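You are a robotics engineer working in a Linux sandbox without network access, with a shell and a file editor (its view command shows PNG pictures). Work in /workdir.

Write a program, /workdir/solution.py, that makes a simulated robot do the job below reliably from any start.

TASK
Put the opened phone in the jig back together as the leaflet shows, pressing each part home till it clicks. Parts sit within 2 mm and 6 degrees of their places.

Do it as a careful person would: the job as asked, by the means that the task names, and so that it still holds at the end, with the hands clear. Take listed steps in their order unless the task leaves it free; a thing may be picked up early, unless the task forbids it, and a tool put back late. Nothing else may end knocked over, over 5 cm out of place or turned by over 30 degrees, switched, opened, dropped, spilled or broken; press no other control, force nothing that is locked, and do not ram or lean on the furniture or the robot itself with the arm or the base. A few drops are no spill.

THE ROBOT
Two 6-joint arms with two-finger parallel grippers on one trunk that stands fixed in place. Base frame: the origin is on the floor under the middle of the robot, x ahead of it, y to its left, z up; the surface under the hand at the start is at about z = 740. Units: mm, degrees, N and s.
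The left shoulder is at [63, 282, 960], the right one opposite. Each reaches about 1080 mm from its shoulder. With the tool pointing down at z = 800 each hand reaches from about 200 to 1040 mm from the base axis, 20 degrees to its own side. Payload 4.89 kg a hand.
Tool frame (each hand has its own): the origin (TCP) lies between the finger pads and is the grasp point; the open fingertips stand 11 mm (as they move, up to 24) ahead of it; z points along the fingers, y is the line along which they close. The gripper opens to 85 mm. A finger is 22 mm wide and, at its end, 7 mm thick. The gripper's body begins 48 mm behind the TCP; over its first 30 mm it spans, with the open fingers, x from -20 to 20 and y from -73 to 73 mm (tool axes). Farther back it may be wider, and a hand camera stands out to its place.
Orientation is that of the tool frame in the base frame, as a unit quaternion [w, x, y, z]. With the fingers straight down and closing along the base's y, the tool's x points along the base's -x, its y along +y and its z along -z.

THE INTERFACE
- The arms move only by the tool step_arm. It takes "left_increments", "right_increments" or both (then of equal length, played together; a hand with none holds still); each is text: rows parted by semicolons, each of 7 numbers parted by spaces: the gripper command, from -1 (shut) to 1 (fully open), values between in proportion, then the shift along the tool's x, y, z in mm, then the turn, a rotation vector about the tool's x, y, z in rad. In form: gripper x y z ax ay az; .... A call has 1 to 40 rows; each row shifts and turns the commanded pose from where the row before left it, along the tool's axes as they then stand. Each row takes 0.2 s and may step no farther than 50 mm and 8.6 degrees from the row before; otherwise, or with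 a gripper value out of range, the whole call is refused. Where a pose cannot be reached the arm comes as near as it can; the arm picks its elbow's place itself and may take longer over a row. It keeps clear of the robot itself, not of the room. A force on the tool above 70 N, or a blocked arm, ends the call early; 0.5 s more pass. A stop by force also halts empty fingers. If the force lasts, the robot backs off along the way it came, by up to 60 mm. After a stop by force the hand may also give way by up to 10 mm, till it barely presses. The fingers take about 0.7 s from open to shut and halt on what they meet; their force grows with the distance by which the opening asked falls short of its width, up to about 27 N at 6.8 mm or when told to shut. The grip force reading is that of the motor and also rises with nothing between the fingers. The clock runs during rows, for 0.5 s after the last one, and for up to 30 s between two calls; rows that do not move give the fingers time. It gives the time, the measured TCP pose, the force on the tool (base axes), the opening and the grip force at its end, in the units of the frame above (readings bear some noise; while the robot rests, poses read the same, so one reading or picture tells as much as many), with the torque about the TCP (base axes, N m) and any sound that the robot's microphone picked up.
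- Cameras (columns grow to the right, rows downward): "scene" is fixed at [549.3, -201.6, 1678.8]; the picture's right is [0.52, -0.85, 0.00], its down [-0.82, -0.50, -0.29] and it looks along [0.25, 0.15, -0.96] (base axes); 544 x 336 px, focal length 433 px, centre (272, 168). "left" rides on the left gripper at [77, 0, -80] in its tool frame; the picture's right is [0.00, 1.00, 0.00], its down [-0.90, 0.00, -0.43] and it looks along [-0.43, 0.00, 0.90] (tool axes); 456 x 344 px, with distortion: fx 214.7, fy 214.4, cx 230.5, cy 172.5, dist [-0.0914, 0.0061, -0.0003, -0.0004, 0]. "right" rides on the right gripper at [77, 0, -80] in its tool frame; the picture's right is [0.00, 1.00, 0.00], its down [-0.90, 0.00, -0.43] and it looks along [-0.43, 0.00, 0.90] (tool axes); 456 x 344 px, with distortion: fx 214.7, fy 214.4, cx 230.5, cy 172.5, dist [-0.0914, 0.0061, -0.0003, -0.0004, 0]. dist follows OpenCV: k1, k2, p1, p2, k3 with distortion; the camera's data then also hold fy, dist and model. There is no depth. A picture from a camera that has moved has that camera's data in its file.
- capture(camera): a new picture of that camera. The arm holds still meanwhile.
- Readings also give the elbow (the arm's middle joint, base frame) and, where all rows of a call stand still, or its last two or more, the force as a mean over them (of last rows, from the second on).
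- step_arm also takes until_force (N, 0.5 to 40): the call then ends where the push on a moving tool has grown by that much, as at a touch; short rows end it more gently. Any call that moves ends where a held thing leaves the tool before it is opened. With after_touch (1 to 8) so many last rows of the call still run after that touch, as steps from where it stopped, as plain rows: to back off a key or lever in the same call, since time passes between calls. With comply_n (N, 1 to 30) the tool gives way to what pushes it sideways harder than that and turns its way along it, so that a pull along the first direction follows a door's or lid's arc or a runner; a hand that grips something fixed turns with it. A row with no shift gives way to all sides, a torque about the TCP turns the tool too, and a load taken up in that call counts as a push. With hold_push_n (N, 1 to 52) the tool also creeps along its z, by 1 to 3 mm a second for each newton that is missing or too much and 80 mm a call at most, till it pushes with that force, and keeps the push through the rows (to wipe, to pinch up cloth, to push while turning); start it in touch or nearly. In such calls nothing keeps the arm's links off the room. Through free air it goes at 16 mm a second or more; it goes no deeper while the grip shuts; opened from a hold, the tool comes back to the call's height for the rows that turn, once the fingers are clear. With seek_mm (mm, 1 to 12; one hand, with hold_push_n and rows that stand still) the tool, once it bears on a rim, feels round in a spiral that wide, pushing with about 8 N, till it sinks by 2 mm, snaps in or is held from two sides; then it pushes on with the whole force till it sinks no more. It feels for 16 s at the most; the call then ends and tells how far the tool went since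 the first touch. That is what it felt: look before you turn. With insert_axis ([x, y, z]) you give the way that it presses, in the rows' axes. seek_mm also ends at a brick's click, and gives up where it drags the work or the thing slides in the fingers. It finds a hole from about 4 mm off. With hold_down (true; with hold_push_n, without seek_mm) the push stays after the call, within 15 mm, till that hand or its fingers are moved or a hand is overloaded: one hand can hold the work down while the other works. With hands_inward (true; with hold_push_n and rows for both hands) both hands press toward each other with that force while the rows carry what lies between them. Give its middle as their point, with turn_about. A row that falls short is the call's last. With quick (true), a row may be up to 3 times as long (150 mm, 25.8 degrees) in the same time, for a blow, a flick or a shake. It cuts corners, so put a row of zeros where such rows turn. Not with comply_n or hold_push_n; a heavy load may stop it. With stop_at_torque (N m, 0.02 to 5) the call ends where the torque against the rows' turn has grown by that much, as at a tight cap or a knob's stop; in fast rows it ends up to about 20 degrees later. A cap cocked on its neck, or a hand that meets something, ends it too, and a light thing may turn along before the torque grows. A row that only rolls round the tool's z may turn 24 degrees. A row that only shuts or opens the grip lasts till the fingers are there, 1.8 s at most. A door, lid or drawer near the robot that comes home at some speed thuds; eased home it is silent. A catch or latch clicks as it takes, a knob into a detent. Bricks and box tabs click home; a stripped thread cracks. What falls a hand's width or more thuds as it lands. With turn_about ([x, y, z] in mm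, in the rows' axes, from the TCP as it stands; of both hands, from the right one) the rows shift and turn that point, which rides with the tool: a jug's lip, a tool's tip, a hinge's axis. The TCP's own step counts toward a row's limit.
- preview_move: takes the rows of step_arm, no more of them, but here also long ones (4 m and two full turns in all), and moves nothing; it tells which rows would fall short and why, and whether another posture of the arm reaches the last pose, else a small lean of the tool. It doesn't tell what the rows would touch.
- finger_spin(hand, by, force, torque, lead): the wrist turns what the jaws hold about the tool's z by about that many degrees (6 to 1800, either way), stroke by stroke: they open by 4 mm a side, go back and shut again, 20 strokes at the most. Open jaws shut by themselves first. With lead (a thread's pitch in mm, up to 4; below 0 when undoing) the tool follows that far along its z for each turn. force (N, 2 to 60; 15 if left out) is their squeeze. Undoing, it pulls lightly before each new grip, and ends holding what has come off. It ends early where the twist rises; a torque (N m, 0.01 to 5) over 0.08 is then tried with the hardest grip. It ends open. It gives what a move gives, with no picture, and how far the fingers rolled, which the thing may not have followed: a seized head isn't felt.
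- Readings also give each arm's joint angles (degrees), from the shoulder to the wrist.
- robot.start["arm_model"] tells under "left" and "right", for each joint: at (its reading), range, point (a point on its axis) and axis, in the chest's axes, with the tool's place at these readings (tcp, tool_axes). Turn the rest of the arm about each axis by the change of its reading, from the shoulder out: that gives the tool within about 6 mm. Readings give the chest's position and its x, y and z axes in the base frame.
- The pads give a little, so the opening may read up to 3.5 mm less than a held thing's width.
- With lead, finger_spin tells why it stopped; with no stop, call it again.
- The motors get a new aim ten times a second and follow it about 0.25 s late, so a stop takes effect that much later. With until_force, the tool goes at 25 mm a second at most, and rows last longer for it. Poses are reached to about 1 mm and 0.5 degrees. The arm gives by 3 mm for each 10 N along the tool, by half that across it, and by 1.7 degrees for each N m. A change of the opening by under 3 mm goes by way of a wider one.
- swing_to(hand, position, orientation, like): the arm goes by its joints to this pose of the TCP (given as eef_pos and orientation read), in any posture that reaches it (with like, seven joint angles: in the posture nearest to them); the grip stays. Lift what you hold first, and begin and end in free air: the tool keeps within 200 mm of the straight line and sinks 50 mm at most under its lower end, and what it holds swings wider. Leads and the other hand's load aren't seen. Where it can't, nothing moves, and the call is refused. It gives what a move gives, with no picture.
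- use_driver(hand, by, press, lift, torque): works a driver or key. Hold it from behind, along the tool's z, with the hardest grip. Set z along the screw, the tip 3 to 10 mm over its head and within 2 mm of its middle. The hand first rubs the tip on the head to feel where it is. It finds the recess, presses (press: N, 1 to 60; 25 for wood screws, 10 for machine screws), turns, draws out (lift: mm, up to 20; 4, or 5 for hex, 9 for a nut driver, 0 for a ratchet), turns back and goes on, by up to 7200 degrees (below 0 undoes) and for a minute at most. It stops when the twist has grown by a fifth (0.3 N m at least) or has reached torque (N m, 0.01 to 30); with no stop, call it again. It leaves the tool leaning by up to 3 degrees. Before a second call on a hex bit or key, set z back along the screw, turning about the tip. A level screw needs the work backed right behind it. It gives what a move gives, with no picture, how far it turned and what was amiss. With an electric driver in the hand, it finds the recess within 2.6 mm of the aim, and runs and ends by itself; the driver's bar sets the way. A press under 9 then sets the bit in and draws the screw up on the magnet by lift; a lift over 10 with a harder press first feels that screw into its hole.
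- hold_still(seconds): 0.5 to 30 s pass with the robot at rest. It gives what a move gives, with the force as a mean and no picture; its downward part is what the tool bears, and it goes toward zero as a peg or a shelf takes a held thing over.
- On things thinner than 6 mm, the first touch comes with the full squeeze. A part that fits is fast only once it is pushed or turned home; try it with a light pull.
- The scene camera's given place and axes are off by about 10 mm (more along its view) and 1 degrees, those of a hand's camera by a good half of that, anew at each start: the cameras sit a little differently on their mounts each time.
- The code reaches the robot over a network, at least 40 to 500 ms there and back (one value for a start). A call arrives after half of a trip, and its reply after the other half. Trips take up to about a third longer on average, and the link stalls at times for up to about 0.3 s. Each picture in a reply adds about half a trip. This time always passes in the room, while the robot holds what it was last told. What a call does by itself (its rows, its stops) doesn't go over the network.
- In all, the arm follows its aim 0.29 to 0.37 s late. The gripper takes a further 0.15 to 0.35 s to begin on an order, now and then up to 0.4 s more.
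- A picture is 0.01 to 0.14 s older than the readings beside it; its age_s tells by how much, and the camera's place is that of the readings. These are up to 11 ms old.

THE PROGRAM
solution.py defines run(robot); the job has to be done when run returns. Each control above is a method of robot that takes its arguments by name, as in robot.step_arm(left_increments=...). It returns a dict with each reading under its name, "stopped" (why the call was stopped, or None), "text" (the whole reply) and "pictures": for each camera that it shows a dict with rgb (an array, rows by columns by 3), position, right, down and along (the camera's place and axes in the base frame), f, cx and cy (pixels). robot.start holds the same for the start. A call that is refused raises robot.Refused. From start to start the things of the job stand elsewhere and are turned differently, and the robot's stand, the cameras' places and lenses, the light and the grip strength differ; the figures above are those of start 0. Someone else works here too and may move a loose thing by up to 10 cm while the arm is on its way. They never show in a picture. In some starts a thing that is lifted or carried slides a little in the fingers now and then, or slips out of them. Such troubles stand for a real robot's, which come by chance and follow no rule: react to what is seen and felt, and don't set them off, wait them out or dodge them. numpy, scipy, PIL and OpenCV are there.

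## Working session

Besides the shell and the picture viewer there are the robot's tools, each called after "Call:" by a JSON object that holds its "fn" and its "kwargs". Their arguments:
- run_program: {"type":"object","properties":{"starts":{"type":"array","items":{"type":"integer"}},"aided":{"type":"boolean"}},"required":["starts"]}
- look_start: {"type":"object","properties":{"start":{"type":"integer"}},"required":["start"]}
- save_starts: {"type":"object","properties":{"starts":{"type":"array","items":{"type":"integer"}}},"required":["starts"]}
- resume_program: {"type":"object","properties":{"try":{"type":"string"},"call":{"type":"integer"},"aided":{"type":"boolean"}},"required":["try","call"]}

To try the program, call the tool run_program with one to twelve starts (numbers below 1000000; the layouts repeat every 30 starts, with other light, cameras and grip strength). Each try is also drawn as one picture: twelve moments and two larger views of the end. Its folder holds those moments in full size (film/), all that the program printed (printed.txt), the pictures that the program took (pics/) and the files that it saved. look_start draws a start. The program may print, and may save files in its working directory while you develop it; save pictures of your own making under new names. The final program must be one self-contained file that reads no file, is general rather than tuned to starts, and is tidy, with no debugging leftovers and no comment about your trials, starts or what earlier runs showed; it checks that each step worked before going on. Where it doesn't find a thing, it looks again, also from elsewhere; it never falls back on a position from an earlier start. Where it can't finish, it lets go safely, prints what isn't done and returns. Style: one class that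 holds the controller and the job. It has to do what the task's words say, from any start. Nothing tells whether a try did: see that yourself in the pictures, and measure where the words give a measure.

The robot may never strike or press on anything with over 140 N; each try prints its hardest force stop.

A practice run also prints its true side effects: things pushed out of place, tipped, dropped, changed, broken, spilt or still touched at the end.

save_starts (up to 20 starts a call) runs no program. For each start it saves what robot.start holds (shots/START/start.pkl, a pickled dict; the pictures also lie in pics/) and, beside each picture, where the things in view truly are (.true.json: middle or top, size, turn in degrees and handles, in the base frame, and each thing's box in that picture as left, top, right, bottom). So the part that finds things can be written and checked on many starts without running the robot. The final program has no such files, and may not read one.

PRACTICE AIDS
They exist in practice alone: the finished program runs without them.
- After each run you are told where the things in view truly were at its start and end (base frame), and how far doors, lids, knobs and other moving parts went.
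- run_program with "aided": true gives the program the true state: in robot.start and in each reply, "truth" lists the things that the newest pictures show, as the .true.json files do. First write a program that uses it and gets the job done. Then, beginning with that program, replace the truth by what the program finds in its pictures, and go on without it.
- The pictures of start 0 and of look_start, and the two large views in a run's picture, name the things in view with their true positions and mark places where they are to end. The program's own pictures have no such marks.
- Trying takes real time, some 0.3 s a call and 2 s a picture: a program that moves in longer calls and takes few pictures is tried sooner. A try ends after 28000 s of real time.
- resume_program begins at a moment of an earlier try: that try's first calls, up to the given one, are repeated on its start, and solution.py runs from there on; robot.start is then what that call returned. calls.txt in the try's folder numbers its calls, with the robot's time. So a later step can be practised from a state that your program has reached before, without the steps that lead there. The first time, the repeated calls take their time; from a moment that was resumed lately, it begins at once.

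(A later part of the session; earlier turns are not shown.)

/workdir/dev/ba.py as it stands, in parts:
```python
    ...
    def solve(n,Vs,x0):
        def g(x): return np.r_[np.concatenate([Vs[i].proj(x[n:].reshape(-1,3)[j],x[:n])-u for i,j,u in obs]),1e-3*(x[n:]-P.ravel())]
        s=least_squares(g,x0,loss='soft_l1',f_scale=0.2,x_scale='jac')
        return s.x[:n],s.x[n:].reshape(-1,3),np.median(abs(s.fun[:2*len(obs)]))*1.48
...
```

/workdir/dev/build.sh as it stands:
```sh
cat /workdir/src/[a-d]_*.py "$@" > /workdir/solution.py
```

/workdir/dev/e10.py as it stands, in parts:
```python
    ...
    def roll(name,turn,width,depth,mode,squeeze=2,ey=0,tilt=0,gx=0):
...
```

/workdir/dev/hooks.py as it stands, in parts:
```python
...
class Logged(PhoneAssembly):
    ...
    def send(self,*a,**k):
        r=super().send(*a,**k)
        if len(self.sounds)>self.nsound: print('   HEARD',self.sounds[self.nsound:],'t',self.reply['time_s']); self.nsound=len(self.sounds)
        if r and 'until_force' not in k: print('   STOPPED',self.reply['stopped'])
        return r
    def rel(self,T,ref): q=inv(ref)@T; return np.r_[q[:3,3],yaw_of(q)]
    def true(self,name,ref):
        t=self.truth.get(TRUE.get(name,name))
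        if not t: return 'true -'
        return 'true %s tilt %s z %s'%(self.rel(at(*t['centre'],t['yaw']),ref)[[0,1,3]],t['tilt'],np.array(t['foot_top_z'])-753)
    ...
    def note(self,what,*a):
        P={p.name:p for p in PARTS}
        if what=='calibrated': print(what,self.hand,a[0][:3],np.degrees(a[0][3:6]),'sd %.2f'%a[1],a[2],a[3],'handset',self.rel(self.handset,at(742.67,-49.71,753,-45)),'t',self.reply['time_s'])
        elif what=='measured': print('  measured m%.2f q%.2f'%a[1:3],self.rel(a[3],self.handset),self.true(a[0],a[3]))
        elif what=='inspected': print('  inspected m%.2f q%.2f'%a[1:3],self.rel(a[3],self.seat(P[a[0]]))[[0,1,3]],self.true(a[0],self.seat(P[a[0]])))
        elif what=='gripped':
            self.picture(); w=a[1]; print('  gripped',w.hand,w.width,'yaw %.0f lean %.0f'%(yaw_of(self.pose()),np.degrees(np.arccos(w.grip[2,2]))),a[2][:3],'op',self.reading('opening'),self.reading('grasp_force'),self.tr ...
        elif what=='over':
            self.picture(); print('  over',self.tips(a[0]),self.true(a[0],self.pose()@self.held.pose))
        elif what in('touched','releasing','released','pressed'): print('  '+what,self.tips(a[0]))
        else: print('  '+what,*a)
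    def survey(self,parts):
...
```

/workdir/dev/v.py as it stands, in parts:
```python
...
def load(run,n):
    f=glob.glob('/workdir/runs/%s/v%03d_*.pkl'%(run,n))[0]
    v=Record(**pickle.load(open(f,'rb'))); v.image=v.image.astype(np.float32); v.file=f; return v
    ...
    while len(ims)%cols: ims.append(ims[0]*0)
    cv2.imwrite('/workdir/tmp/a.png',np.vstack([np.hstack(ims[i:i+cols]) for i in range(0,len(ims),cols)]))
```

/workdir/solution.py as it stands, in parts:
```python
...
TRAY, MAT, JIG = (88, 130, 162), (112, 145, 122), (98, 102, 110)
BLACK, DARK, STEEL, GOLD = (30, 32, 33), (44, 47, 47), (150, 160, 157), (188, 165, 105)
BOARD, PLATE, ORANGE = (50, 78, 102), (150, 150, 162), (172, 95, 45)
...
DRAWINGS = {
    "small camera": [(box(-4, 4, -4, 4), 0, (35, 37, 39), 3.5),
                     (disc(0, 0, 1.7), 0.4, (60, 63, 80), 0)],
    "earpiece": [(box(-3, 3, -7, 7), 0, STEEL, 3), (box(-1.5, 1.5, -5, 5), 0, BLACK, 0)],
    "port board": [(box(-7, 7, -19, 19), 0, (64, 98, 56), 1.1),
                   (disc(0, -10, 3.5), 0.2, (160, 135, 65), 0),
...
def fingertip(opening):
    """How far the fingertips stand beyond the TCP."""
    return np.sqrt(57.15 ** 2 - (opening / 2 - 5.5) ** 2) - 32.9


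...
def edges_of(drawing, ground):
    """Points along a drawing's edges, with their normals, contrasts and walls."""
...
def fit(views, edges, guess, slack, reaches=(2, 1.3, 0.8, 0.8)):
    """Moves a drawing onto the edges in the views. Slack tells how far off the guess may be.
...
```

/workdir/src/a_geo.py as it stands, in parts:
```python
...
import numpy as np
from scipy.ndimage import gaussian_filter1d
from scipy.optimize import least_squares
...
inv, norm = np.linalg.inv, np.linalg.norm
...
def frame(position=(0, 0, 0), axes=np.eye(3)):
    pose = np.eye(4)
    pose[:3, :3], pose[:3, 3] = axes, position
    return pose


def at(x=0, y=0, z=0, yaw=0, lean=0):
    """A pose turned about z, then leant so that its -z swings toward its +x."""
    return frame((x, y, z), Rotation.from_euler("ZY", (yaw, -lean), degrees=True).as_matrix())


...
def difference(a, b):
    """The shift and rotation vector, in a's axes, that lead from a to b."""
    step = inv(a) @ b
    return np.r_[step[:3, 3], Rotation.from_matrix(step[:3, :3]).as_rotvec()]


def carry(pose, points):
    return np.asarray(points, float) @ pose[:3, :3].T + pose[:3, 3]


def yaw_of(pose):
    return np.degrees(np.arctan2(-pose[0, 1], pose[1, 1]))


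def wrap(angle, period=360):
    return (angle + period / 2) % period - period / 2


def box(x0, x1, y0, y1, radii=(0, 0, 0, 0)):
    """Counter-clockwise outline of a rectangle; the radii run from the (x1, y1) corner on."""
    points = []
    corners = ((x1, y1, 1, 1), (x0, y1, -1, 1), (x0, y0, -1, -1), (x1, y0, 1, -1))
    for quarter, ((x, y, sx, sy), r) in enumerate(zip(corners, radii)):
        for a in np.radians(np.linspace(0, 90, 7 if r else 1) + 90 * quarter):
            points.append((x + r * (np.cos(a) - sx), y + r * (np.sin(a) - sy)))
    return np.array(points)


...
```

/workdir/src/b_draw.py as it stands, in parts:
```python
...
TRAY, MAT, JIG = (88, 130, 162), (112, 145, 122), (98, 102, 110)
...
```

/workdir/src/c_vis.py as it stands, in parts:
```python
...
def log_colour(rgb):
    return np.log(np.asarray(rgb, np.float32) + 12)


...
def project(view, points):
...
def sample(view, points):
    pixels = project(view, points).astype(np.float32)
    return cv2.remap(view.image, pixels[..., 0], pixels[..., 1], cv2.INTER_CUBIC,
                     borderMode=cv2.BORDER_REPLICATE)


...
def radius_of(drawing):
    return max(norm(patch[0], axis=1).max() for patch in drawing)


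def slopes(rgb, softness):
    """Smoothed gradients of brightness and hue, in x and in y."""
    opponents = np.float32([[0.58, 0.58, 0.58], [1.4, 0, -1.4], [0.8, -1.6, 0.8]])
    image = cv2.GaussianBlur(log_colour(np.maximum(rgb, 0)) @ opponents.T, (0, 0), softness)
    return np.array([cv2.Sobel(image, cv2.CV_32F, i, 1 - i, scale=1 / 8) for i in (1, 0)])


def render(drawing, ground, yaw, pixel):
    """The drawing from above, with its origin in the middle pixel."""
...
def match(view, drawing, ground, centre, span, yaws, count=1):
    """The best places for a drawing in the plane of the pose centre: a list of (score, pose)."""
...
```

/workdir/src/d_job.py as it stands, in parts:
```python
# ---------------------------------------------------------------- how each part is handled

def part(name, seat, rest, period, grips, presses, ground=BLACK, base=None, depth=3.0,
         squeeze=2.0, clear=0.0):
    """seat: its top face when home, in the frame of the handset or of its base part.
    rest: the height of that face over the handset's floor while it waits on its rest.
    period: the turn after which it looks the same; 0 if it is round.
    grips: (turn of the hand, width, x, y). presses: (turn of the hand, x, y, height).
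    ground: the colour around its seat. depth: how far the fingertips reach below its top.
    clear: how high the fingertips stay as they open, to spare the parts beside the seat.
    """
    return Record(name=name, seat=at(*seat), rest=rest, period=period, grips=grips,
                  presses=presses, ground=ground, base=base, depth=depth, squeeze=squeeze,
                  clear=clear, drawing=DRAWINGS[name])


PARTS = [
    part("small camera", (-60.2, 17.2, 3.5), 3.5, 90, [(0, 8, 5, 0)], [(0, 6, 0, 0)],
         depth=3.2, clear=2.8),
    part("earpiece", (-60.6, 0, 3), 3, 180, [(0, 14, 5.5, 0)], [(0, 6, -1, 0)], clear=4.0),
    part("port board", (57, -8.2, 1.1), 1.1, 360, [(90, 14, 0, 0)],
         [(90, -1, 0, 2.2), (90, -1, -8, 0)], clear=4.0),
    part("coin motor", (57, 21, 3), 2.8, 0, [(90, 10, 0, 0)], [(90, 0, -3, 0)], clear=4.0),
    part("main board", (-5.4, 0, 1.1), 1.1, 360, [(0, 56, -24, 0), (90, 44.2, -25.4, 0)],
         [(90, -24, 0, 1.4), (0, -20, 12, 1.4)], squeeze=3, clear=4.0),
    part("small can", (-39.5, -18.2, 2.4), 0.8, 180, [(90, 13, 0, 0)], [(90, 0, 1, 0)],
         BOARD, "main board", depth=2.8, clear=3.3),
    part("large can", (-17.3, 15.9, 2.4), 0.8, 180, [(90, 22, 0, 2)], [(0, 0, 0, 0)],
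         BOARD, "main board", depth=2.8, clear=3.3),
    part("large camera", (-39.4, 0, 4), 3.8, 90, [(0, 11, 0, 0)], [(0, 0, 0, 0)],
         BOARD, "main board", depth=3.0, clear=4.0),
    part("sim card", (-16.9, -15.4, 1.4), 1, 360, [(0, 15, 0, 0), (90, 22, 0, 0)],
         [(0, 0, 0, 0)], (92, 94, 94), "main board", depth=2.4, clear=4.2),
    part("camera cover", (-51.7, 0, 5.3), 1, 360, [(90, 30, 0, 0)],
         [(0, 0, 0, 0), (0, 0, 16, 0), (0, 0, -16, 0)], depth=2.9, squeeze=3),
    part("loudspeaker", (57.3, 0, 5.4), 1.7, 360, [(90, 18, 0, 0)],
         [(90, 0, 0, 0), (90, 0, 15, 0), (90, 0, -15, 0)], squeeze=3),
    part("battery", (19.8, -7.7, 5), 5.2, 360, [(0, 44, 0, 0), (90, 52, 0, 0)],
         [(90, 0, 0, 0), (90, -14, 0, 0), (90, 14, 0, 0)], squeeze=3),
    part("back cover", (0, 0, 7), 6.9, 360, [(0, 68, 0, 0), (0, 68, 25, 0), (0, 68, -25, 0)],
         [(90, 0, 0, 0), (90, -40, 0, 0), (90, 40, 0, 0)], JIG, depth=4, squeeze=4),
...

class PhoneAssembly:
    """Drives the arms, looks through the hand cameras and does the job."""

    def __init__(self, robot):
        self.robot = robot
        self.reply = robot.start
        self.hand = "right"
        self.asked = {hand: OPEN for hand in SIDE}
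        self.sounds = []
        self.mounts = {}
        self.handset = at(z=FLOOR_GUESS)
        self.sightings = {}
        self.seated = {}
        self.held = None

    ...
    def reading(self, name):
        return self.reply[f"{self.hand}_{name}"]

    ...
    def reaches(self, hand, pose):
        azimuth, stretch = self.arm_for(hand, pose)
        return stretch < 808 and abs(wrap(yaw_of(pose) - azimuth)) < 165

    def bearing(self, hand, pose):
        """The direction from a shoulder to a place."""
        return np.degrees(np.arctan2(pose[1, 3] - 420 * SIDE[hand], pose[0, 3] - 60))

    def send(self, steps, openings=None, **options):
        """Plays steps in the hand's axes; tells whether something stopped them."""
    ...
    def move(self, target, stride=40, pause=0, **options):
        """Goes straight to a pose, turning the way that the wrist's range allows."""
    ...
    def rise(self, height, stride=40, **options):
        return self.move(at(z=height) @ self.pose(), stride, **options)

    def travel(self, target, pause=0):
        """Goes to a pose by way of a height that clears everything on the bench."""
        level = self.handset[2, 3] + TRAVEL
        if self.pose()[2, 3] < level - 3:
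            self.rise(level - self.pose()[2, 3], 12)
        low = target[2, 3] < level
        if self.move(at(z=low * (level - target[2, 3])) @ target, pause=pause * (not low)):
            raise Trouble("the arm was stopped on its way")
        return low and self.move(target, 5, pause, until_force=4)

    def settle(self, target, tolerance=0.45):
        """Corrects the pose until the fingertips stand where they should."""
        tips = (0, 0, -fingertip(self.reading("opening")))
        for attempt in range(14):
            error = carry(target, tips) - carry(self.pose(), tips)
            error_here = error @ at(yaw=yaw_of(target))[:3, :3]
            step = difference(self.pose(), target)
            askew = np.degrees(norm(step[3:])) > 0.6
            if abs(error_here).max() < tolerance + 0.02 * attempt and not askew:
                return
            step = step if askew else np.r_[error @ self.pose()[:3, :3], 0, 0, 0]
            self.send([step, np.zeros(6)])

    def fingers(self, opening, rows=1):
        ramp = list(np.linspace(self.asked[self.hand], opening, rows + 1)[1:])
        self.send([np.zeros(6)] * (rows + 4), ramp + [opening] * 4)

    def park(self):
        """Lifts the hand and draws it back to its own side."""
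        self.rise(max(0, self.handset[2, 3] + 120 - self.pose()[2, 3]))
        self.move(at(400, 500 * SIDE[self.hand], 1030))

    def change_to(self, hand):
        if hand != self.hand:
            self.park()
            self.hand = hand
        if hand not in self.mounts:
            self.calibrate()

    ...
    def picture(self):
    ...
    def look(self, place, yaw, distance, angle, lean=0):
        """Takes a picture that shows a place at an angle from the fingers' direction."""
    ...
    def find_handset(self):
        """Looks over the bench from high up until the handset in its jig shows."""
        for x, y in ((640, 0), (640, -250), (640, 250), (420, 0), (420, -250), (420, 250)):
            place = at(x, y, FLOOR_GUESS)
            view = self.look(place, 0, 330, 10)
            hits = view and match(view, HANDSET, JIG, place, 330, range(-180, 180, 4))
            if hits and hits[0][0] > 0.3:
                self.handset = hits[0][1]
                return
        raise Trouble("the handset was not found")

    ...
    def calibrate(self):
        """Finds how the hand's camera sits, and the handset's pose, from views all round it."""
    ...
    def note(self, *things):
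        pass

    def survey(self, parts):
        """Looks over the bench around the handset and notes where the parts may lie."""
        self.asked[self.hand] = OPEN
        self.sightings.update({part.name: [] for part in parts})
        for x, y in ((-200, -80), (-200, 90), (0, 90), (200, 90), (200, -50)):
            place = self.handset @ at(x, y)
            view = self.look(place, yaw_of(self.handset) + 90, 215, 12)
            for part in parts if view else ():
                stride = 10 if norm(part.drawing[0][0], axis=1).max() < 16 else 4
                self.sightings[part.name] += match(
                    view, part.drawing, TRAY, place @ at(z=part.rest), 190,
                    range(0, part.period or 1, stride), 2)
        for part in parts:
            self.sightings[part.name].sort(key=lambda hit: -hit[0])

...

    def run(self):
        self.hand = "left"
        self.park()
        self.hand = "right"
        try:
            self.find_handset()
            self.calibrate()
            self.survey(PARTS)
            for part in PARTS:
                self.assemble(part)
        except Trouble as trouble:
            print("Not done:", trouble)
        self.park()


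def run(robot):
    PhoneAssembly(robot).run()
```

```bash
kill -- -$(cat /tmp/bash_jobs.1000/93bd4f5ae15c/pid); cd /workdir && cat > dev/t5.py <<'E'
exec(open('/workdir/dev/v.py').read().split("if __name__")[0])
exec(open('/workdir/src/d_job.py').read())
import cProfile
v=load('014_start0',9); p=PARTS[1]
cProfile.run("h=match(v,p.drawing,TRAY,v.handset@at(-200,-80,3),150,range(0,180,15),2)",sort='tottime')
E
timeout 100 python3 -u dev/t5.py | head -20; sed -n '/^def radius_of/,$p' src/c_vis.py | head -50
```

```text
         1417 function calls in 2.048 seconds

   Ordered by: internal time

   ncalls  tottime  percall  cumtime  percall filename:lineno(function)
       24    1.962    0.082    1.962    0.082 {matchTemplate}
        2    0.013    0.007    0.021    0.011 <string>:145(project)
        5    0.013    0.003    0.013    0.003 <string>:42(carry)
        1    0.013    0.013    2.048    2.048 <string>:273(match)
       45    0.010    0.000    0.010    0.000 {method 'reduce' of 'numpy.ufunc' objects}
        1    0.007    0.007    0.020    0.020 <string>:155(in_sight)
       24    0.005    0.000    0.005    0.000 {copyMakeBorder}
        1    0.004    0.004    0.004    0.004 {remap}
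       12    0.003    0.000    1.970    0.164 {built-in method builtins.sum}
        6    0.002    0.000    0.008    0.001 _linalg.py:2623(norm)
        3    0.002    0.001    0.002    0.001 shape_base.py:380(stack)
       27    0.002    0.000    0.002    0.000 <string>:26(at)
       12    0.001    0.000    0.006    0.001 <string>:261(render)
       13    0.001    0.000    0.005    0.000 <string>:254(slopes)
       13    0.001    0.000    0.001    0.000 <string>:136(log_colour)
def radius_of(drawing):
    return max(norm(patch[0], axis=1).max() for patch in drawing)


def slopes(rgb, softness):
    """Smoothed gradients of brightness and hue, in x and in y."""
    opponents = np.float32([[0.58, 0.58, 0.58], [1.4, 0, -1.4], [0.8, -1.6, 0.8]])
    image = cv2.GaussianBlur(log_colour(np.maximum(rgb, 0)) @ opponents.T, (0, 0), softness)
    return np.array([cv2.Sobel(image, cv2.CV_32F, i, 1 - i, scale=1 / 8) for i in (1, 0)])


def render(drawing, ground, yaw, pixel):
    """The drawing from above, with its origin in the middle pixel."""
    fine = 5
    outlines = [patch[0] @ at(yaw=yaw)[:2, :2].T / pixel for patch in drawing]
    half = np.ceil(abs(np.vstack(outlines)).max(0) + 3).astype(int)
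    image = np.full((*(fine * (2 * half[::-1] + 1)), 3), ground, np.uint8)
    for outline, patch in zip(outlines, drawing):
        corners = np.round(((outline + half) * fine + fine // 2) * 16).astype(np.int32)
        cv2.fillPoly(image, [corners], patch[2] or ground, shift=4)
    return cv2.resize(image, tuple(map(int, 2 * half + 1)), interpolation=cv2.INTER_AREA)


def match(view, drawing, ground, centre, span, yaws, count=1):
    """The best places for a drawing in the plane of the pose centre: a list of (score, pose)."""
    radius = radius_of(drawing)
    grain = norm(view.camera[:3, 3] - centre[:3, 3]) / view.lens[0]
    pixel = np.clip(radius / 20, grain, 2 * grain)
    steps = np.arange(-(span + radius) // pixel - 8, (span + radius) // pixel + 9) * pixel
    grid = carry(centre, np.stack([*np.meshgrid(steps, steps), np.zeros((len(steps),) * 2)], -1))
    seen = in_sight(view, grid, 4)
    if seen.sum() < 200:
        return []
    left, top, width, height = cv2.boundingRect(seen.astype(np.uint8))
    window = np.s_[top:top + height, left:left + width]
    grid, seen = grid[window], seen[window]
    found = slopes(sample(view, grid), 0.8)
    found *= (seen / (np.sqrt((found ** 2).sum((0, 3))) + 0.06))[..., None].astype(np.float32)
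    best, best_yaw = np.full(seen.shape, -1.0), np.zeros(seen.shape)
    for yaw in yaws:
        wanted = slopes(render(drawing, ground, yaw, pixel), 0.8)
        size = np.sqrt((wanted ** 2).sum((0, 3)))
        wanted *= (1 / (size + 0.15))[..., None]
        pad = [size.shape[0] // 2] * 2 + [size.shape[1] // 2] * 2
        score = sum(cv2.matchTemplate(cv2.copyMakeBorder(f, *pad, cv2.BORDER_CONSTANT), w,
                                      cv2.TM_CCORR) for f, w in zip(found, wanted))
        score /= (size / (size + 0.15)).sum()
        best_yaw[score > best] = yaw
        best = np.maximum(best, score)
    best[norm(grid - centre[:3, 3], axis=-1) > span] = -1Traceback (most recent call last):
  File "/workdir/dev/t5.py", line 5, in <module>
    cProfile.run("h=match(v,p.drawing,TRAY,v.handset@at(-200,-80,3),150,range(0,180,15),2)",sort='tottime')
    ~~~~~~~~~~~~^^^^^^^^^^^^^^^^^^^^^^^^^^^^^^^^^^^^^^^^^^^^^^^^^^^^^^^^^^^^^^^^^^^^^^^^^^^^^^^^^^^^^^^^^^^
    return _pyprofile._Utils(Profile).run(statement, filename, sort)
           ~~~~~~~~~~~~~~~~~~~~~~~~~~~~~~^^^^^^^^^^^^^^^^^^^^^^^^^^^
    self._show(prof, filename, sort)
    ~~~~~~~~~~^^^^^^^^^^^^^^^^^^^^^^
    prof.print_stats(sort)
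    ~~~~~~~~~~~~~~~~^^^^^^
    pstats.Stats(self).strip_dirs().sort_stats(*sort).print_stats()
    ~~~~~~~~~~~~~~~~~~~~~~~~~~~~~~~~~~~~~~~~~~~~~~~~~~~~~~~~~~~~~^^
    self.print_line(func)
    ~~~~~~~~~~~~~~~^^^^^^
    print(func_std_string(func), file=self.stream)
    ~~~~~^^^^^^^^^^^^^^^^^^^^^^^^^^^^^^^^^^^^^^^^^
BrokenPipeError: [Errno 32] Broken pipe
```

```bash
cd /workdir && python3 - <<'E'
s=open('src/c_vis.py').read()
old=s[s.index("    best, best_yaw = np.full"):s.index("        best_yaw[score > best] = yaw")]
new='''    shape = [next_fast_len(int(side + radius / pixel + 6), True) for side in seen.shape]
    found = rfft2(found, shape)
    best, best_yaw = np.full(seen.shape, -1.0), np.zeros(seen.shape)
    for yaw in yaws:
        wanted = slopes(render(drawing, ground, yaw, pixel), 0.8)
        size = norm(wanted, axis=0)
        wanted = rfft2(wanted / (size + 0.15), shape)
        score = np.roll(irfft2((found * wanted.conj()).sum(0), shape),
                        np.array(size.shape) // 2, (0, 1))[:height, :width]
        score /= (size / (size + 0.15)).sum()
'''
s=s.replace(old,new)
s=s.replace("""    found *= (seen / (np.sqrt((found ** 2).sum((0, 3))) + 0.06))[..., None].astype(np.float32)
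""","""    found *= seen / (norm(found, axis=0) + 0.06)
""")
s=s.replace("""    return np.array([cv2.Sobel(image, cv2.CV_32F, i, 1 - i, scale=1 / 8) for i in (1, 0)])
""","""    both = [cv2.Sobel(image, cv2.CV_32F, i, 1 - i, scale=1 / 8) for i in (1, 0)]
    return np.dstack(both).transpose(2, 0, 1).copy()
""")
open('src/c_vis.py','w').write(s)
s=open('src/a_geo.py').read()
s=s.replace("from scipy.ndimage","from scipy.fft import irfft2, next_fast_len, rfft2\nfrom scipy.ndimage")
open('src/a_geo.py','w').write(s)
E
timeout 500 python3 -u dev/t4.py 014_start0 014_start5 014_start8
```

```text
014_start0 handset 0.70 0.18 [741.68 -52.38 753.   -45.  ] 0.5s
   small camera 0.71/0.57() | earpiece 0.59/0.54() | port board 0.71/0.42() | coin motor 0.68/0.50(ge camera) | main board 0.59/0.33() | small can 0.55/0.45() | large can 0.61/0.50(sim card) | large camera 0.67/0.64() | sim card 0.77/0.43() | camera cover 0.58/0.29() | loudspeaker 0.76/0.40() | battery 0.74/0.33() | back cover 0.44/0.25() 15.9s
014_start5 handset 0.71 0.15 [741.19 -42.93 753.   -45.  ] 0.4s
   small camera 0.68/0.53() | earpiece 0.65/0.49() | port board 0.72/0.45() | coin motor 0.74/0.55(ge camera) | main board 0.44/0.26() | small can 0.50/0.45() | large can 0.56/0.52(sim card) | large camera 0.62/0.63() | sim card 0.79/0.42() | camera cover 0.60/0.29() | loudspeaker 0.78/0.40() | battery 0.72/0.32() | back cover 0.45/0.27() 16.9s
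014_start8 handset 0.71 0.19 [738.87 -49.44 753.   -45.  ] 0.6s
   small camera 0.72/0.58() | earpiece 0.65/0.51() | port board 0.73/0.44() | coin motor 0.70/0.57(ge camera) | main board 0.57/0.27() | small can 0.55/0.45() | large can 0.56/0.48(sim card) | large camera 0.64/0.65() | sim card 0.80/0.41() | camera cover 0.59/0.29() | loudspeaker 0.78/0.39() | battery 0.73/0.33() | back cover 0.42/0.26() 15.5s
```

```bash
cd /workdir && cat > dev/t6.py <<'E'
exec(open('/workdir/dev/v.py').read().split("if __name__")[0])
exec(open('/workdir/src/d_job.py').read())
def likeness(view,drawing,ground,pose):
    pixel=0.5; wanted=log_colour(render(drawing,ground,0,pixel).astype(np.float32))
    m=6; wanted=cv2.copyMakeBorder(wanted,m,m,m,m,cv2.BORDER_REPLICATE)
    h,w=wanted.shape[:2]; xs=(np.arange(w)-w//2)*pixel; ys=(np.arange(h)-h//2)*pixel
    grid=carry(pose,np.stack([*np.meshgrid(xs,ys),np.zeros((h,w))],-1))
    found=log_colour(np.maximum(sample(view,grid),0)); wanted=cv2.GaussianBlur(wanted,(0,0),1.5)
    return wanted,found
ims=[]
for r in sys.argv[1:]:
    vs=[load(r,n) for n in range(9,14)]
    for p in [PARTS[i] for i in (0,1,3,5,6,7)]:
        hits=[]
        for v,(x,y) in zip(vs,((-200, -80), (-200, 90), (0, 90), (200, 90), (200, -50))):
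            place=v.handset@at(x,y)
            hits+=[(s,q,v) for s,q in match(v,p.drawing,TRAY,place@at(z=p.rest),150,range(0,p.period or 1,int(np.clip(150/radius_of(p.drawing),5,15))),2)]
        hits.sort(key=lambda h:-h[0]); row=[]
        for s,q,v in hits[:6]:
            u,w=project(v,q[:3,3]); im=cv2.resize(cv2.getRectSubPix(v.image,(36,36),(float(u),float(w))),None,fx=2,fy=2,interpolation=cv2.INTER_CUBIC)[...,::-1]
            im=np.ascontiguousarray(np.clip(im,0,255).astype(np.uint8)); cv2.putText(im,'%.2f'%s,(2,10),0,0.35,(0,255,255),1); row.append(im)
        ims.append(np.hstack(row))
cv2.imwrite('tmp/a.png',np.hstack([np.vstack(ims[i:i+6]) for i in range(0,len(ims),6)]))
E
timeout 500 python3 -u dev/t6.py 014_start0 014_start5 014_start8
```

```text
(no output)
```

View /workdir/tmp/a.png

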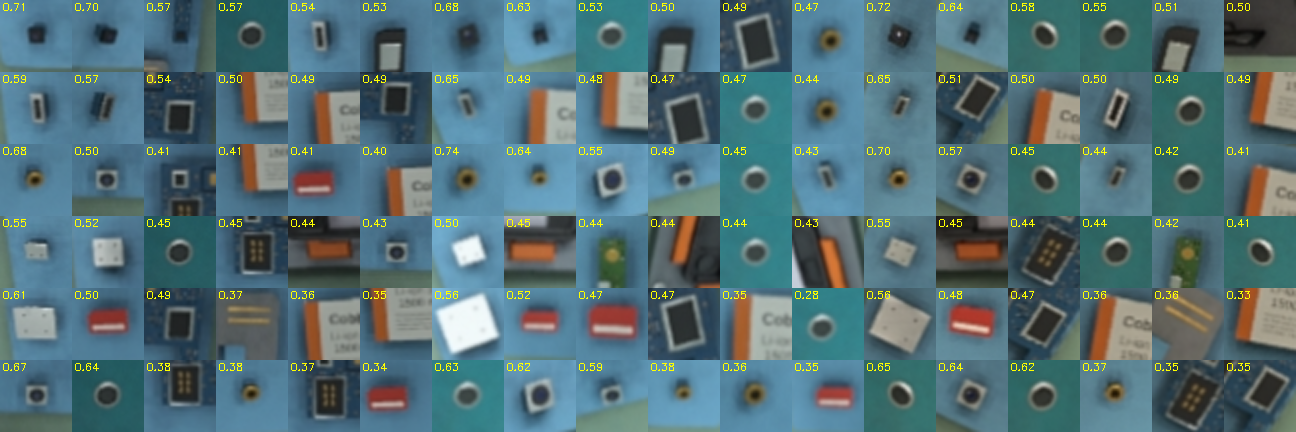

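```bash
cd /workdir && cp src/d_job.py dev/d_job_v1.py && python3 - <<'E'
s=open('src/d_job.py').read()
head='''# ---------------------------------------------------------------- how each part is handled

def part(name, seat, rest, period, grips, presses, clear, ground=BLACK, base=None):
    """seat: its top face when home, in the frame of the handset or of its base part.
    rest: the height of that face over the handset's floor while it waits on its rest.
    period: the turn after which it looks the same; 0 if it is round.
    grips: (turn of the hand, width, x, y). presses: (turn of the hand, x, y, height).
    clear: how high the fingertips stay as they open, to spare the parts beside the seat.
    ground: the colour around its seat.
    """
    return Record(name=name, seat=at(*seat), rest=rest, period=period, grips=grips,
                  presses=presses, clear=clear, ground=ground, base=base,
                  drawing=DRAWINGS[name], radius=radius_of(DRAWINGS[name]))


PARTS = [
    part("small camera", (-60.2, 17.2, 3.5), 3.5, 90, [(0, 8, 5, 0)], [(0, 6, 0, 0)], 2.8),
    part("earpiece", (-60.6, 0, 3), 3, 180, [(0, 14, 5.5, 0)], [(0, 6, -1, 0)], 4),
    part("port board", (57, -8.2, 1.1), 1.1, 360, [(90, 14, 0, 0)],
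         [(90, -1, 0, 2.2), (90, -1, -8, 0)], 4),
    part("coin motor", (57, 21, 3), 2.8, 0, [(90, 10, 0, 0)], [(90, 0, -3, 0)], 4),
    part("main board", (-5.4, 0, 1.1), 1.1, 360, [(0, 56, -24, 0), (90, 44.2, -25.4, 0)],
         [(90, -24, 0, 1.4), (0, -20, 12, 1.4)], 4),
    part("small can", (-39.5, -18.2, 2.4), 0.8, 180, [(90, 13, 0, 0)], [(90, 0, 1, 0)],
         3.3, BOARD, "main board"),
    part("large can", (-17.3, 15.9, 2.4), 0.8, 180, [(90, 22, 0, 2)], [(0, 0, 0, 0)],
         3.3, BOARD, "main board"),
    part("large camera", (-39.4, 0, 4), 3.8, 90, [(0, 11, 0, 0)], [(0, 0, 0, 0)],
         4.2, BOARD, "main board"),
    part("sim card", (-16.9, -15.4, 1.4), 1, 360, [(0, 15, 0, 0), (90, 22, 0, 0)],
         [(0, 0, 0, 0)], 4.2, (92, 94, 94), "main board"),
    part("camera cover", (-51.7, 0, 5.3), 1, 360, [(90, 30, 0, 0)],
         [(0, 0, 0, 0), (0, 0, 16, 0), (0, 0, -16, 0)], 4.3),
    part("loudspeaker", (57.3, 0, 5.4), 1.7, 360, [(90, 18, 0, 0)],
         [(90, 0, 0, 0), (90, 0, 15, 0), (90, 0, -15, 0)], 4.2),
    part("battery", (19.8, -7.7, 5), 5.2, 360, [(0, 44, 0, 0), (90, 52, 0, 0)],
         [(90, 0, 0, 0), (90, -14, 0, 0), (90, 14, 0, 0)], 3.6),
    part("back cover", (0, 0, 7), 6.9, 360, [(0, 68, 0, 0), (0, 68, 25, 0), (0, 68, -25, 0)],
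         [(90, 0, 0, 0), (90, -40, 0, 0), (90, 40, 0, 0)], 0, JIG),
]

FLOOR_GUESS = 753           # the handset's floor, a little over the bench
TRAVEL = 38                 # height of the TCP over that floor between places
DEPTH = 4.2                 # how far the fingertips reach below the top of a part
OPEN = 85
GROUNDS = (TRAY, MAT, JIG, PLATE, BOARD, BLACK)
AROUND = ((-200, -80), (-200, 90), (0, 90), (200, 90), (200, -50))
FARTHER = ((0, -90), (-200, -220), (0, -220), (200, -200))
TOOL = np.diag([-1.0, 1, -1, 1])
CAMERA = frame((-77, 0, 80), Rotation.from_matrix(
    np.transpose([(0, 1, 0), (0.9023, 0, 0.4311), (0.4311, 0, -0.9023)])).as_matrix())
SIDE = {"left": 1, "right": -1}


'''
mid=s[s.index('class PhoneAssembly'):s.index('    def survey(self')]
mid=mid.replace('Trouble','RuntimeError').replace("        self.seated = {}\n","        self.handled = set()\n        self.seated = {}\n")
old=mid[mid.index('    def travel('):mid.index('    def settle(')]
mid=mid.replace(old,'''    def travel(self, target, pause=0):
        """Goes to a pose by way of a height that clears the bench; tells whether it got there."""
        level = self.handset[2, 3] + TRAVEL
        if self.pose()[2, 3] < level - 3 and self.rise(level - self.pose()[2, 3], 10):
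            return False
        low = target[2, 3] < level - 1
        if self.move(at(z=low * (level - target[2, 3])) @ target, pause=pause * (not low)):
            return False
        return not (low and self.move(target, 5, pause, until_force=4))

''')
old=mid[mid.index('    def fingers('):mid.index('    def park(')]
mid=mid.replace(old,'''    def fingers(self, opening, **options):
        self.send([np.zeros(6)] * 5, [opening] * 5, **options)

''')
mid=mid.replace("range(-180, 180, 4))","range(-180, 180, 5))").replace("hits[0][0] > 0.3","hits[0][0] > 0.4")
tail='''    def survey(self, parts, places, grounds=(TRAY,)):
        """Looks down on places and notes where the parts may lie, the likeliest first."""
        self.asked[self.hand] = OPEN
        hits = {part.name: [] for part in parts}
        for place in places:
            view = self.look(place, yaw_of(self.handset) + 90, 215, 12)
            for part in parts if view else ():
                yaws = range(0, part.period or 1, int(np.clip(150 / part.radius, 5, 15)))
                level = at(*place[:2, 3], self.handset[2, 3] + part.rest, yaw_of(self.handset))
                for ground in grounds:
                    hits[part.name] += match(view, part.drawing, ground, level, 150, yaws, 3)
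        for part in sorted(parts, key=lambda part: -part.radius):
            ranked = sorted(hits[part.name],
                            key=lambda hit: 0.2 * self.covered(part, hit[1]) - hit[0])
            self.sightings[part.name] = []
            for score, pose in ranked:
                if score > 0.33 and all(norm((pose - other)[:2, 3]) > 8
                                        for other in self.sightings[part.name]):
                    self.sightings[part.name].append(self.upright(part, pose))

    def covered(self, part, pose):
        """Whether a place lies on a larger part, whose marks may look like this one."""
        for other in PARTS:
            if other.radius > part.radius and self.sightings.get(other.name):
                x, y, _ = carry(inv(self.sightings[other.name][0]), pose[:3, 3])
                outline = other.drawing[0][0].astype(np.float32)
                if cv2.pointPolygonTest(outline, (x, y), True) > -2:
                    return True
        return False

    def upright(self, part, pose):
        """Of the poses in which a part looks the same, the one turned least from its seat."""
        yaw = wrap(yaw_of(pose) - yaw_of(self.handset), part.period or 1e-6)
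        return at(*pose[:3, 3], yaw_of(self.handset) + yaw)

    def measure(self, part, guess):
        """Measures a loose part from two sides; None if it is not there."""
        self.asked[self.hand] = OPEN
        views, spots = [], []
        for turn in (30, -30):
            view = self.look(guess, self.bearing(self.hand, guess) + turn,
                             max(135, 2.4 * part.radius), 24)
            yaws = range(-12, 13, 3) if part.period else [0]
            hits = [(*hit, ground) for ground in GROUNDS if view
                    for hit in match(view, part.drawing, ground, guess, 14, yaws)]
            if not hits:
                return None
            score, guess, ground = max(hits, key=lambda hit: hit[0])
            views.append(view)
            spots.append(guess[:3, 3])
        guess = at(*crossing([view.camera[:3, 3] for view in views], spots), yaw_of(guess))
        sunk = self.handset[2, 3] + part.rest - guess[2, 3]
        resting = abs(sunk) < 3 and part.name not in self.handled
        if resting:
            guess[:3, 3] = np.mean(spots, 0)
        slack = (3, 3, 0.1, 0.01, 0.01) if resting else (3, 3, 2, 4, 4)
        pose, share = fit(views, edges_of(part.drawing, ground), guess,
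                          (*slack, 6 if part.period else 0.01))
        self.note("measured", part.name, score, share, pose, sunk, GROUNDS.index(ground))
        return self.upright(part, pose) if share > 0.6 and -15 < sunk < 25 else None

    def seat(self, part):
        return self.handset @ self.seated.get(part.base, np.eye(4)) @ part.seat

    def inspect(self, part):
        """Looks straight down on a part's seat; gives the part's pose there, or None."""
        seat = self.seat(part)
        view = self.look(seat, yaw_of(self.handset) + 90, 128 + 0.3 * part.radius, 4, -4)
        hits = view and match(view, part.drawing, part.ground, seat, 5,
                              range(-15, 16, 3) if part.period else [0])
        if not hits:
            return None
        pose, share = fit([view], edges_of(part.drawing, part.ground), hits[0][1],
                          (2, 2, 0.01, 0.01, 0.01, 8 if part.period else 0.01))
        self.note("inspected", part.name, hits[0][0], share, pose)
        return pose if share > 0.5 else None

    def in_place(self, part, pose, distance, angle):
        offset = inv(self.seat(part)) @ pose
        return norm(offset[:2, 3]) < distance and abs(yaw_of(offset)) < angle

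    def find(self, part):
        """Measures a part where it was last seen; failing that, looks farther and farther."""
        waiting = [other for other in PARTS if other.name not in self.seated]
        around, farther = ([self.handset @ at(*place) for place in places]
                           for places in (AROUND, FARTHER))
        here = at(*self.pose()[:2, 3], self.handset[2, 3])
        for parts, places, grounds in (((), (), ()), ([part], [here], GROUNDS),
                                       (waiting, around, (TRAY,)),
                                       ([part], around + farther, GROUNDS)):
            self.survey(parts, places, grounds)
            for guess in self.sightings[part.name][:3]:
                way = self.plan(part, guess, False)
                if way:
                    self.change_to(way.hand)
                    pose = self.measure(part, guess)
                    if pose is not None:
                        self.sightings[part.name] = [pose]
                        return pose
        raise RuntimeError(f"the {part.name} was not found")

    # ------------------------------------------------------------ handling a part

    def plan(self, part, pose, pinch):
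        """The best way to take a part to its seat, or None.

        A part that lies flat on something is pinched, with the corners of the leant fingertips.
        """
        seat, outward = self.seat(part), yaw_of(self.handset) + 90
        ways = []
        for hand in SIDE:
            for rank, (turn, width, x, y) in enumerate(part.grips):
                lies = pose if part.period else at(*pose[:3, 3], self.bearing(hand, pose) - turn)
                for flip in (0, 180):
                    for lean in range(20 * pinch, 37, 2):
                        grip = at(x, y, 0, turn + flip, lean) @ at(
                            min(lean / 4, 5), 0, fingertip(width) - DEPTH)
                        if pinch:
                            grip = (at(x, y, -DEPTH, turn + flip) @ at(-1, lean=lean)
                                    @ at(11, 0, fingertip(width)))
                        away = abs(wrap(yaw_of(lies @ grip) - outward))
                        if (away < 122 and self.reaches(hand, lies @ grip)
                                and self.reaches(hand, seat @ grip)):
                            cost = lean + away / 40 + 3 * rank + 4 * (hand != self.hand)
                            ways.append(Record(cost=cost, hand=hand, width=width, grip=grip,
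                                               lies=lies))
                            break
        return min(ways, key=lambda way: way.cost, default=None)

    def holding(self):
        return -1.6 < self.reading("opening") - self.held.width < 2

    def pick(self, part, pose, pinch=False):
        """Takes a part and lifts it a little; tells whether it is in the fingers."""
        way = self.plan(part, pose, pinch)
        if way is None:
            raise RuntimeError(f"the {part.name} lies out of reach")
        self.change_to(way.hand)
        self.handled.add(part.name)
        target = way.lies @ way.grip
        self.asked[self.hand] = way.width + 7
        if not self.travel(at(z=9) @ target):
            return False
        self.settle(at(z=7) @ target, 0.6 if pinch else 1)
        touched = self.move(target, 0.5 if pinch else 1.5, until_force=2.5)
        if touched and not pinch:
            self.note("blocked", part.name, difference(target, self.pose())[:3])
            self.rise(8, 4)
            return self.pick(part, pose, True)
        push = {"hold_push_n": 4} if touched else {}
        if not touched:
            self.settle(target)
        self.fingers(way.width + 1.2, **push)
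        self.fingers(way.width - 3, **push)
        x, _, z = difference(way.lies @ way.grip, self.pose())[:3]
        self.held = Record(width=way.width, pose=inv(way.grip @ at(x, 0, z)))
        self.note("gripped", part.name, way, np.array([x, _, z]))
        return not self.rise(8, 3) and self.holding()

    def put(self, part):
        """Lets the held part down into its seat; tells whether it got there."""
        target = self.seat(part) @ at(z=1.6) @ inv(self.held.pose)
        corners = carry(target, [(x, 0, -fingertip(self.held.width)) for x in (-11, 11)])
        target = at(z=max(0, self.handset[2, 3] + part.clear - corners[:, 2].min())) @ target
        if not (self.travel(at(z=5) @ target, pause=1) and self.holding()):
            return False
        self.note("over", part.name)
        self.settle(at(z=4) @ target, 0.8)
        if self.move(target, 0.5, until_force=2):
            target[2, 3] = self.pose()[2, 3] + 0.6
            self.note("touched", part.name)
        self.settle(target)
        self.note("releasing", part.name)
        self.fingers(self.held.width + 1.2)
        self.note("released", part.name)
        self.held = None
        self.sightings[part.name] = [self.seat(part)]
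        self.rise(8, 4)
        return True

    def press(self, part):
        """Presses a part with the shut fingertips; tells whether it clicked."""
        self.asked[self.hand] = 0
        clicks = self.sounds.count("snap")
        for turn, x, y, height in part.presses:
            target = self.seat(part) @ at(x, y, height + fingertip(0) + 4, turn)
            self.travel(target)
            self.settle(target, 0.9)
            self.rise(-6.5, 0.5, until_force=3)
            if self.sounds.count("snap") == clicks:
                self.send([np.zeros(6)] * 4, hold_push_n=8)
            self.note("pressed", part.name)
            self.rise(6, 6)
            if self.sounds.count("snap") > clicks:
                return True
        return False

    def assemble(self, part):
        """Lays a part in its seat, as often as that takes, and presses it home."""
        pose = self.find(part)
        for _ in range(7):
            clicks = self.sounds.count("snap")
            laid = self.pick(part, pose) and self.put(part)
            if not laid:
                self.note("lost", part.name)
                self.held = None
            self.asked[self.hand] = 0 if laid else OPEN
            pose = self.inspect(part) if laid else None
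            if pose is None:
                pose = self.find(part)
            clicked = self.sounds.count("snap") > clicks
            if clicked or self.in_place(part, pose, 1.7, 5) and self.press(part):
                break
        else:
            raise RuntimeError(f"the {part.name} did not click home")
        last = self.inspect(part)
        pose = pose if last is None else last
        self.sightings[part.name] = [pose]
        self.seated[part.name] = inv(self.handset) @ pose
        self.note("done", part.name, self.in_place(part, pose, 2, 6))

    def run(self):
        self.hand = "left"
        self.park()
        self.hand = "right"
        try:
            self.find_handset()
            self.calibrate()
            self.survey(PARTS, [self.handset @ at(*place) for place in AROUND])
            for part in PARTS:
                self.assemble(part)
        except RuntimeError as trouble:
            print("Not done:", trouble)
        self.park()


def run(robot):
    PhoneAssembly(robot).run()
'''
open('src/d_job.py','w').write(head+mid+tail)
s=open('src/a_geo.py').read()
s=s.replace("def box(",'''def crossing(starts, ends):
    """The point nearest to lines, each given by two of its points."""
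    rays = [(b - a) / norm(b - a) for a, b in zip(starts, ends)]
    across = [np.eye(3) - np.outer(ray, ray) for ray in rays]
    return np.linalg.solve(sum(across), sum(m @ a for m, a in zip(across, starts)))


def box(''')
open('src/a_geo.py','w').write(s)
s=open('dev/hooks.py').read()
s=s.replace("print('  measured m%.2f q%.2f'%a[1:3],","print('  measured m%.2f q%.2f'%a[1:3],'sunk %.1f g%d'%a[4:6],")
old=s[s.index("    def survey("):s.index("def run(")]
s=s.replace(old,"""    def survey(self,parts,places,*a):
        super().survey(parts,places,*a)
        if parts: print('  survey',len(parts),len(places),'t',self.reply['time_s'])
""")
s=s.replace("        else: print('  '+what,*a)","""        elif what=='lost':
            print('  LOST at',self.rel(self.pose(),self.handset),self.reading('opening'),self.reading('grasp_force')); self.picture(); print('     ',self.true(a[0],self.handset))
        else: print('  '+what,*a)""")
s=s.replace("""        if r and 'until_force' not in k: print""","""        if r and ('until_force' not in k or 'left' in self.reply['stopped']): print""")
open('dev/hooks.py','w').write(s)
E
sh dev/build.sh dev/hooks.py; python3 -m pyflakes solution.py 2>/dev/null | head; python3 -c "import ast;ast.parse(open('/workdir/solution.py').read())"
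cat > dev/sum.py <<'E'
"""compact summary of logged runs"""
import sys,re,glob
for d in sorted(sum((glob.glob('/workdir/runs/%s*'%a) for a in sys.argv[1:]),[])):
    L=[l.rstrip() for l in open(d+'/printed.txt') if l.strip()]
    print('####',d.split('/')[-1]); blocks=re.split(r'\n(?===)','\n'.join(L)); print(blocks[0][:330])
    for b in blocks[1:]:
        nums=lambda l,k=0:[float(x) for x in re.findall(r'\[([^\]]*)\]',l)[k].split()]
        ls=b.split('\n'); get=lambda w:[l for l in ls if l.strip().startswith(w)]
        odd=any(w in b for w in('LOST','STOPPED','pop','blocked','Not done','survey','Error','False','thud')) or len(get('measured'))!=1 or len(get('gripped'))!=1 or len(get('pressed'))>1
        try:
            name=ls[0][3:].split(' t ')[0]; m=get('measured')[0]; g=get('gripped')[0]; o=get('over')[0]; i=get('inspected')
            ov=nums(o,1); tilt=int(re.search(r'tilt (\d+)',o)[1]); fin=nums(i[-1],1); est=nums(i[-1],0)
            if name=='coin motor': ov[2]=fin[2]=0
            if max(map(abs,ov[:2]))>1.3 or abs(ov[2])>2.5: odd=True
            line='%-12s %s %s %s hand%s tilt%d %s| %s est %s true %s'%(name,' '.join(m.split()[1:6]),' '.join(g.split()[1:7]),re.search(r'op (.*?) true',g)[1],ov,tilt,'T ' if get('touched') else '',i[-1].split()[2],est,fin)
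        except Exception as e: odd=True
        print(b if odd else line.replace(',',''))
E
```

```text
(no output)
```

Call:
{"fn": "run_program", "kwargs": {"starts": [5], "aided": true}}

```text
start 5: the program ran to its end; ended at 832 s after 553 calls; force stops 0; side effects: none; picture: runs/017_start5/film.png
truly, at the start (base frame, mm): earpiece middle [597.0, 72.0, 755.0], turned -29.0 degrees; green port board middle [901.0, -211.0, 755.0], turned -49.0 degrees; blue main board middle [493.0, 19.0, 754.0], turned 61.0 degrees; large shield can middle [538.0, -44.0, 753.0], turned -29.0 degrees; small shield can middle [566.0, 12.0, 753.0], turned -29.0 degrees; large camera middle [573.0, 156.0, 755.0], turned -29.0 degrees; sim card middle [964.0, -159.0, 753.0], turned -49.0 degrees; grey camera cover middle [536.0, 101.0, 752.0], turned -29.0 degrees; black loudspeaker middle [861.0, -165.0, 753.0], turned -49.0 degrees; orange-tipped battery middle [818.0, -242.0, 756.0], turned 131.0 degrees; teal back cover middle [858.0, 39.0, 758.0], turned -43.0 degrees; blue parts rest middle [544.0, 58.0, 746.0], turned -29.0 degrees; phone leaflet middle [945.0, 188.0, 873.0], turned -43.0 degrees; blue parts rest middle [882.0, -187.0, 746.0], turned -49.0 degrees; open handset middle [742.0, -50.0, 754.0], turned -45.0 degrees; charger board middle [967.0, -313.0, 757.0], turned -45.0 degrees
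truly, at the end (base frame, mm): teal back cover middle [742.0, -50.0, 758.0], turned -45.0 degrees

























































































































































































































































































































































































































































































































































































































































































































































































































































































































































































































































































































































































































































































































































































































































































































































































































































































































































































































































































































































































































































































































































































































































































































































































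






































































































































































































end
```

```bash
cd /workdir; python3 dev/sum.py 017
```

```text
#### 017_start5
calibrated right [-5.68  1.51  6.48] [-0.33  0.11  0.67] sd 0.16 7 [-1.   -0.37  0.15] handset [-0.23  0.08  0.07  0.1 ] t 32.0
  survey 13 5 t 56.8
small camera m0.62 q0.82 sunk 0.0 g0 right 8 yaw -29 lean 0 8.3 7.9 hand[-0.07 0.03 0.13] tilt8 | q0.85 est [-0.16 0.68 0.57] true [-0.62 0.53 -0.1]
earpiece     m0.71 q0.88 sunk 0.2 g4 right 14 yaw -28 lean 0 14.0 6.7 hand[-0.09 0.17 0.18] tilt1 | q1.00 est [0.17 0.38 0.58] true [0.46 0.05 0.9]
port board   m0.72 q0.81 sunk 2.2 g0 right 14 yaw 40 lean 0 14.1 6.8 hand[-0.03 0.45 -0.18] tilt0 T | q0.85 est [0.85 0.23 0.97] true [0.93 0.27 0.9]
coin motor   m0.73 q0.90 sunk -0.3 g0 right 10 yaw 20 lean 2 10.1 5.9 hand[0.38 0.15 0] tilt7 | q1.00 est [-0.21 -0.17 0.0] true [0.27 0.06 0]
main board   m0.62 q0.92 sunk 2.8 g4 right 56 yaw 61 lean 0 56.2 5.2 hand[-0.41 -0.11 0.18] tilt2 | q0.76 est [-0.25 0.54 0.57] true [-0.29 0.66 -0.1]
== small can t 302.1 v 43
  measured m0.67 q0.99 sunk 0.3 g4 [-167.99  -81.13    0.75   15.83] true [-0.44  0.17  0.07] tilt 0 z [-2.  1.]
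  gripped right 13 yaw 61 lean 0 [-0.58  0.14  0.14] op 13.3 7.0 true [-0.25  0.09 -0.08] tilt 5 z [-2.  2.]
  over [ 0.35  0.78  8.75 -0.38] low 8.1 op 13.3/5.9 true [ 0.01  0.32 -0.28] tilt 5 z [10. 13.]
  releasing [ 0.24 -0.16  3.75  0.13] low 3.2 op 13.3/6.6
  released [0.21 0.56 4.75 0.13] low 4.2 op 14.8/0.4
  inspected m0.27 q0.54 [-0.96  2.06 -1.61] true [ -3.05  11.75 -97.67] tilt 2 z [2. 5.]
  blocked small can [-0.45 -0.28  3.39]
  gripped right 13 yaw 44 lean 20 [ 2.03 -1.44  2.23] op 9.8 1.3 true [   5.24   14.8  -120.19] tilt 9 z [1. 6.]
  LOST at [-46.17 -13.98  34.63  89.1 ] 8.9 0.1
      true [ -38.93   -1.4  -121.1 ] tilt 9 z [1. 6.]
  measured m0.31 q0.33 sunk -12.8 g4 [-44.12 -14.78  13.03   0.05] true [   5.44   13.36 -121.15] tilt 9 z [1. 6.]
  survey 1 1 t 371.9
  measured m0.35 q0.29 sunk 0.3 g5 [ 40.49 -22.05   0.23 -89.6 ] true [-21.24 -79.28 -31.5 ] tilt 9 z [1. 6.]
  measured m0.64 q0.98 sunk -4.1 g2 [-38.66  -1.63   4.77  58.15] true [   0.08    0.21 -179.29] tilt 9 z [1. 6.]
  blocked small can [ 0.06 -0.4   1.72]
  gripped right 13 yaw 103 lean 20 [ 1.51 -0.07 -0.42] op 12.8 8.0 true [   0.05    0.34 -179.14] tilt 9 z [1. 6.]
  over [ 0.14 -0.05  9.36  0.03] low 8.8 op 12.8/7.3 true [   0.23    1.14 -179.69] tilt 9 z [ 9. 14.]
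  releasing [-0.47 -0.14  4.18  0.01] low 3.6 op 12.8/7.8
  released [-0.64 -0.09  3.48 -0.01] low 2.9 op 14.3/0.1
  inspected m0.67 q1.00 [-0.53 -0.11  1.03] true [  -0.35    0.4  -179.67] tilt 0 z [2. 5.]
   HEARD ['snap'] t 439.8
  pressed [-0.26  1.74] low 3.4 op 0.1/13.4
  inspected m0.68 q1.00 [-0.29  0.07  0.55] true [  -0.35    0.4  -179.67] tilt 0 z [1. 4.]
  done small can True
large can    m0.68 q1.00 sunk 0.5 g4 right 22 yaw 61 lean 0 22.0 5.6 hand[0.1 0.43 0.1] tilt1 | q1.00 est [-0.12 -0.19 0.23] true [-0.25 -0.72 -0.67]
large camera m0.67 q0.84 sunk -1.4 g4 right 11 yaw -30 lean 0 10.9 11.1 hand[-0.26 0.17 0.05] tilt2 | q0.96 est [0.08 0.35 -0.16] true [0.46 -0.13 -0.67]
sim card     m0.82 q0.97 sunk 0.9 g2 right 22 yaw 42 lean 8 22.4 6.4 hand[0.08 0.59 1.98] tilt2 | q0.75 est [-0.37 0.14 -2.84] true [-0.29 0.17 -2.67]
camera cover m0.63 q0.94 sunk 0.0 g2 right 30 yaw 61 lean 0 29.6 4.4 hand[0.21 0.08 0.08] tilt1 T | q0.97 est [-0.16 0.27 0.03] true [0.04 0.03 -0.1]
loudspeaker  m0.77 q0.93 sunk 2.7 g0 right 18 yaw 41 lean 0 17.9 4.8 hand[0.45 -0.6 -0.18] tilt0 | q0.97 est [0.44 0.13 0.2] true [0.64 0.56 -0.1]
battery      m0.76 q1.00 sunk -0.0 g4 right 44 yaw 131 lean 0 43.9 5.5 hand[0.39 0.13 0.03] tilt0 | q1.00 est [0.11 0.31 0.05] true [-0.05 -0.16 -0.1]
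== back cover t 749.2 v 97
calibrated left [-6.2   3.12 -1.84] [ 0.57 -0.31  0.36] sd 0.37 7 [0.5  0.08 0.52] handset [-0.07  0.01  0.09 -0.1 ] t 781.2
  measured m0.53 q0.62 sunk 3.6 g2 [ 18.22 144.49   6.65   2.22] true [ 0.43 -0.2  -0.13] tilt 0 z [3. 8.]
  gripped left 68 yaw -43 lean 0 [-0.19  0.31 -0.07] op 68.0 5.5 true [-0.22  0.2   0.18] tilt 0 z [3. 8.]
  over [ 1.54 -0.24  7.24 -0.08] low 10.0 op 68.0/5.2 true [-0.32 -0.45  0.18] tilt 0 z [11. 16.]
  releasing [-0.42 -0.2   1.55 -0.08] low 4.3 op 68.0/5.1
  released [-0.5  -0.27  1.55 -0.08] low 4.6 op 69.0/0.1
  inspected m0.65 q0.79 [-0.29 -0.2  -0.05] true [-0.2  -0.69  0.1 ] tilt 0 z [4. 9.]
   HEARD ['snap'] t 823.1
   STOPPED stopped in row 11 (left hand): the force on the tool changed by as much as was asked; the commanded pose now lies on the row's line, as far along as the tool got
  pressed [-0.48 -0.13] low 7.4 op 0.0/17.3
  inspected m0.64 q0.78 [-0.73 -0.24 -0.16] true [-0.2  -0.69  0.1 ] tilt 0 z [3. 8.]
  done back cover True
end
```

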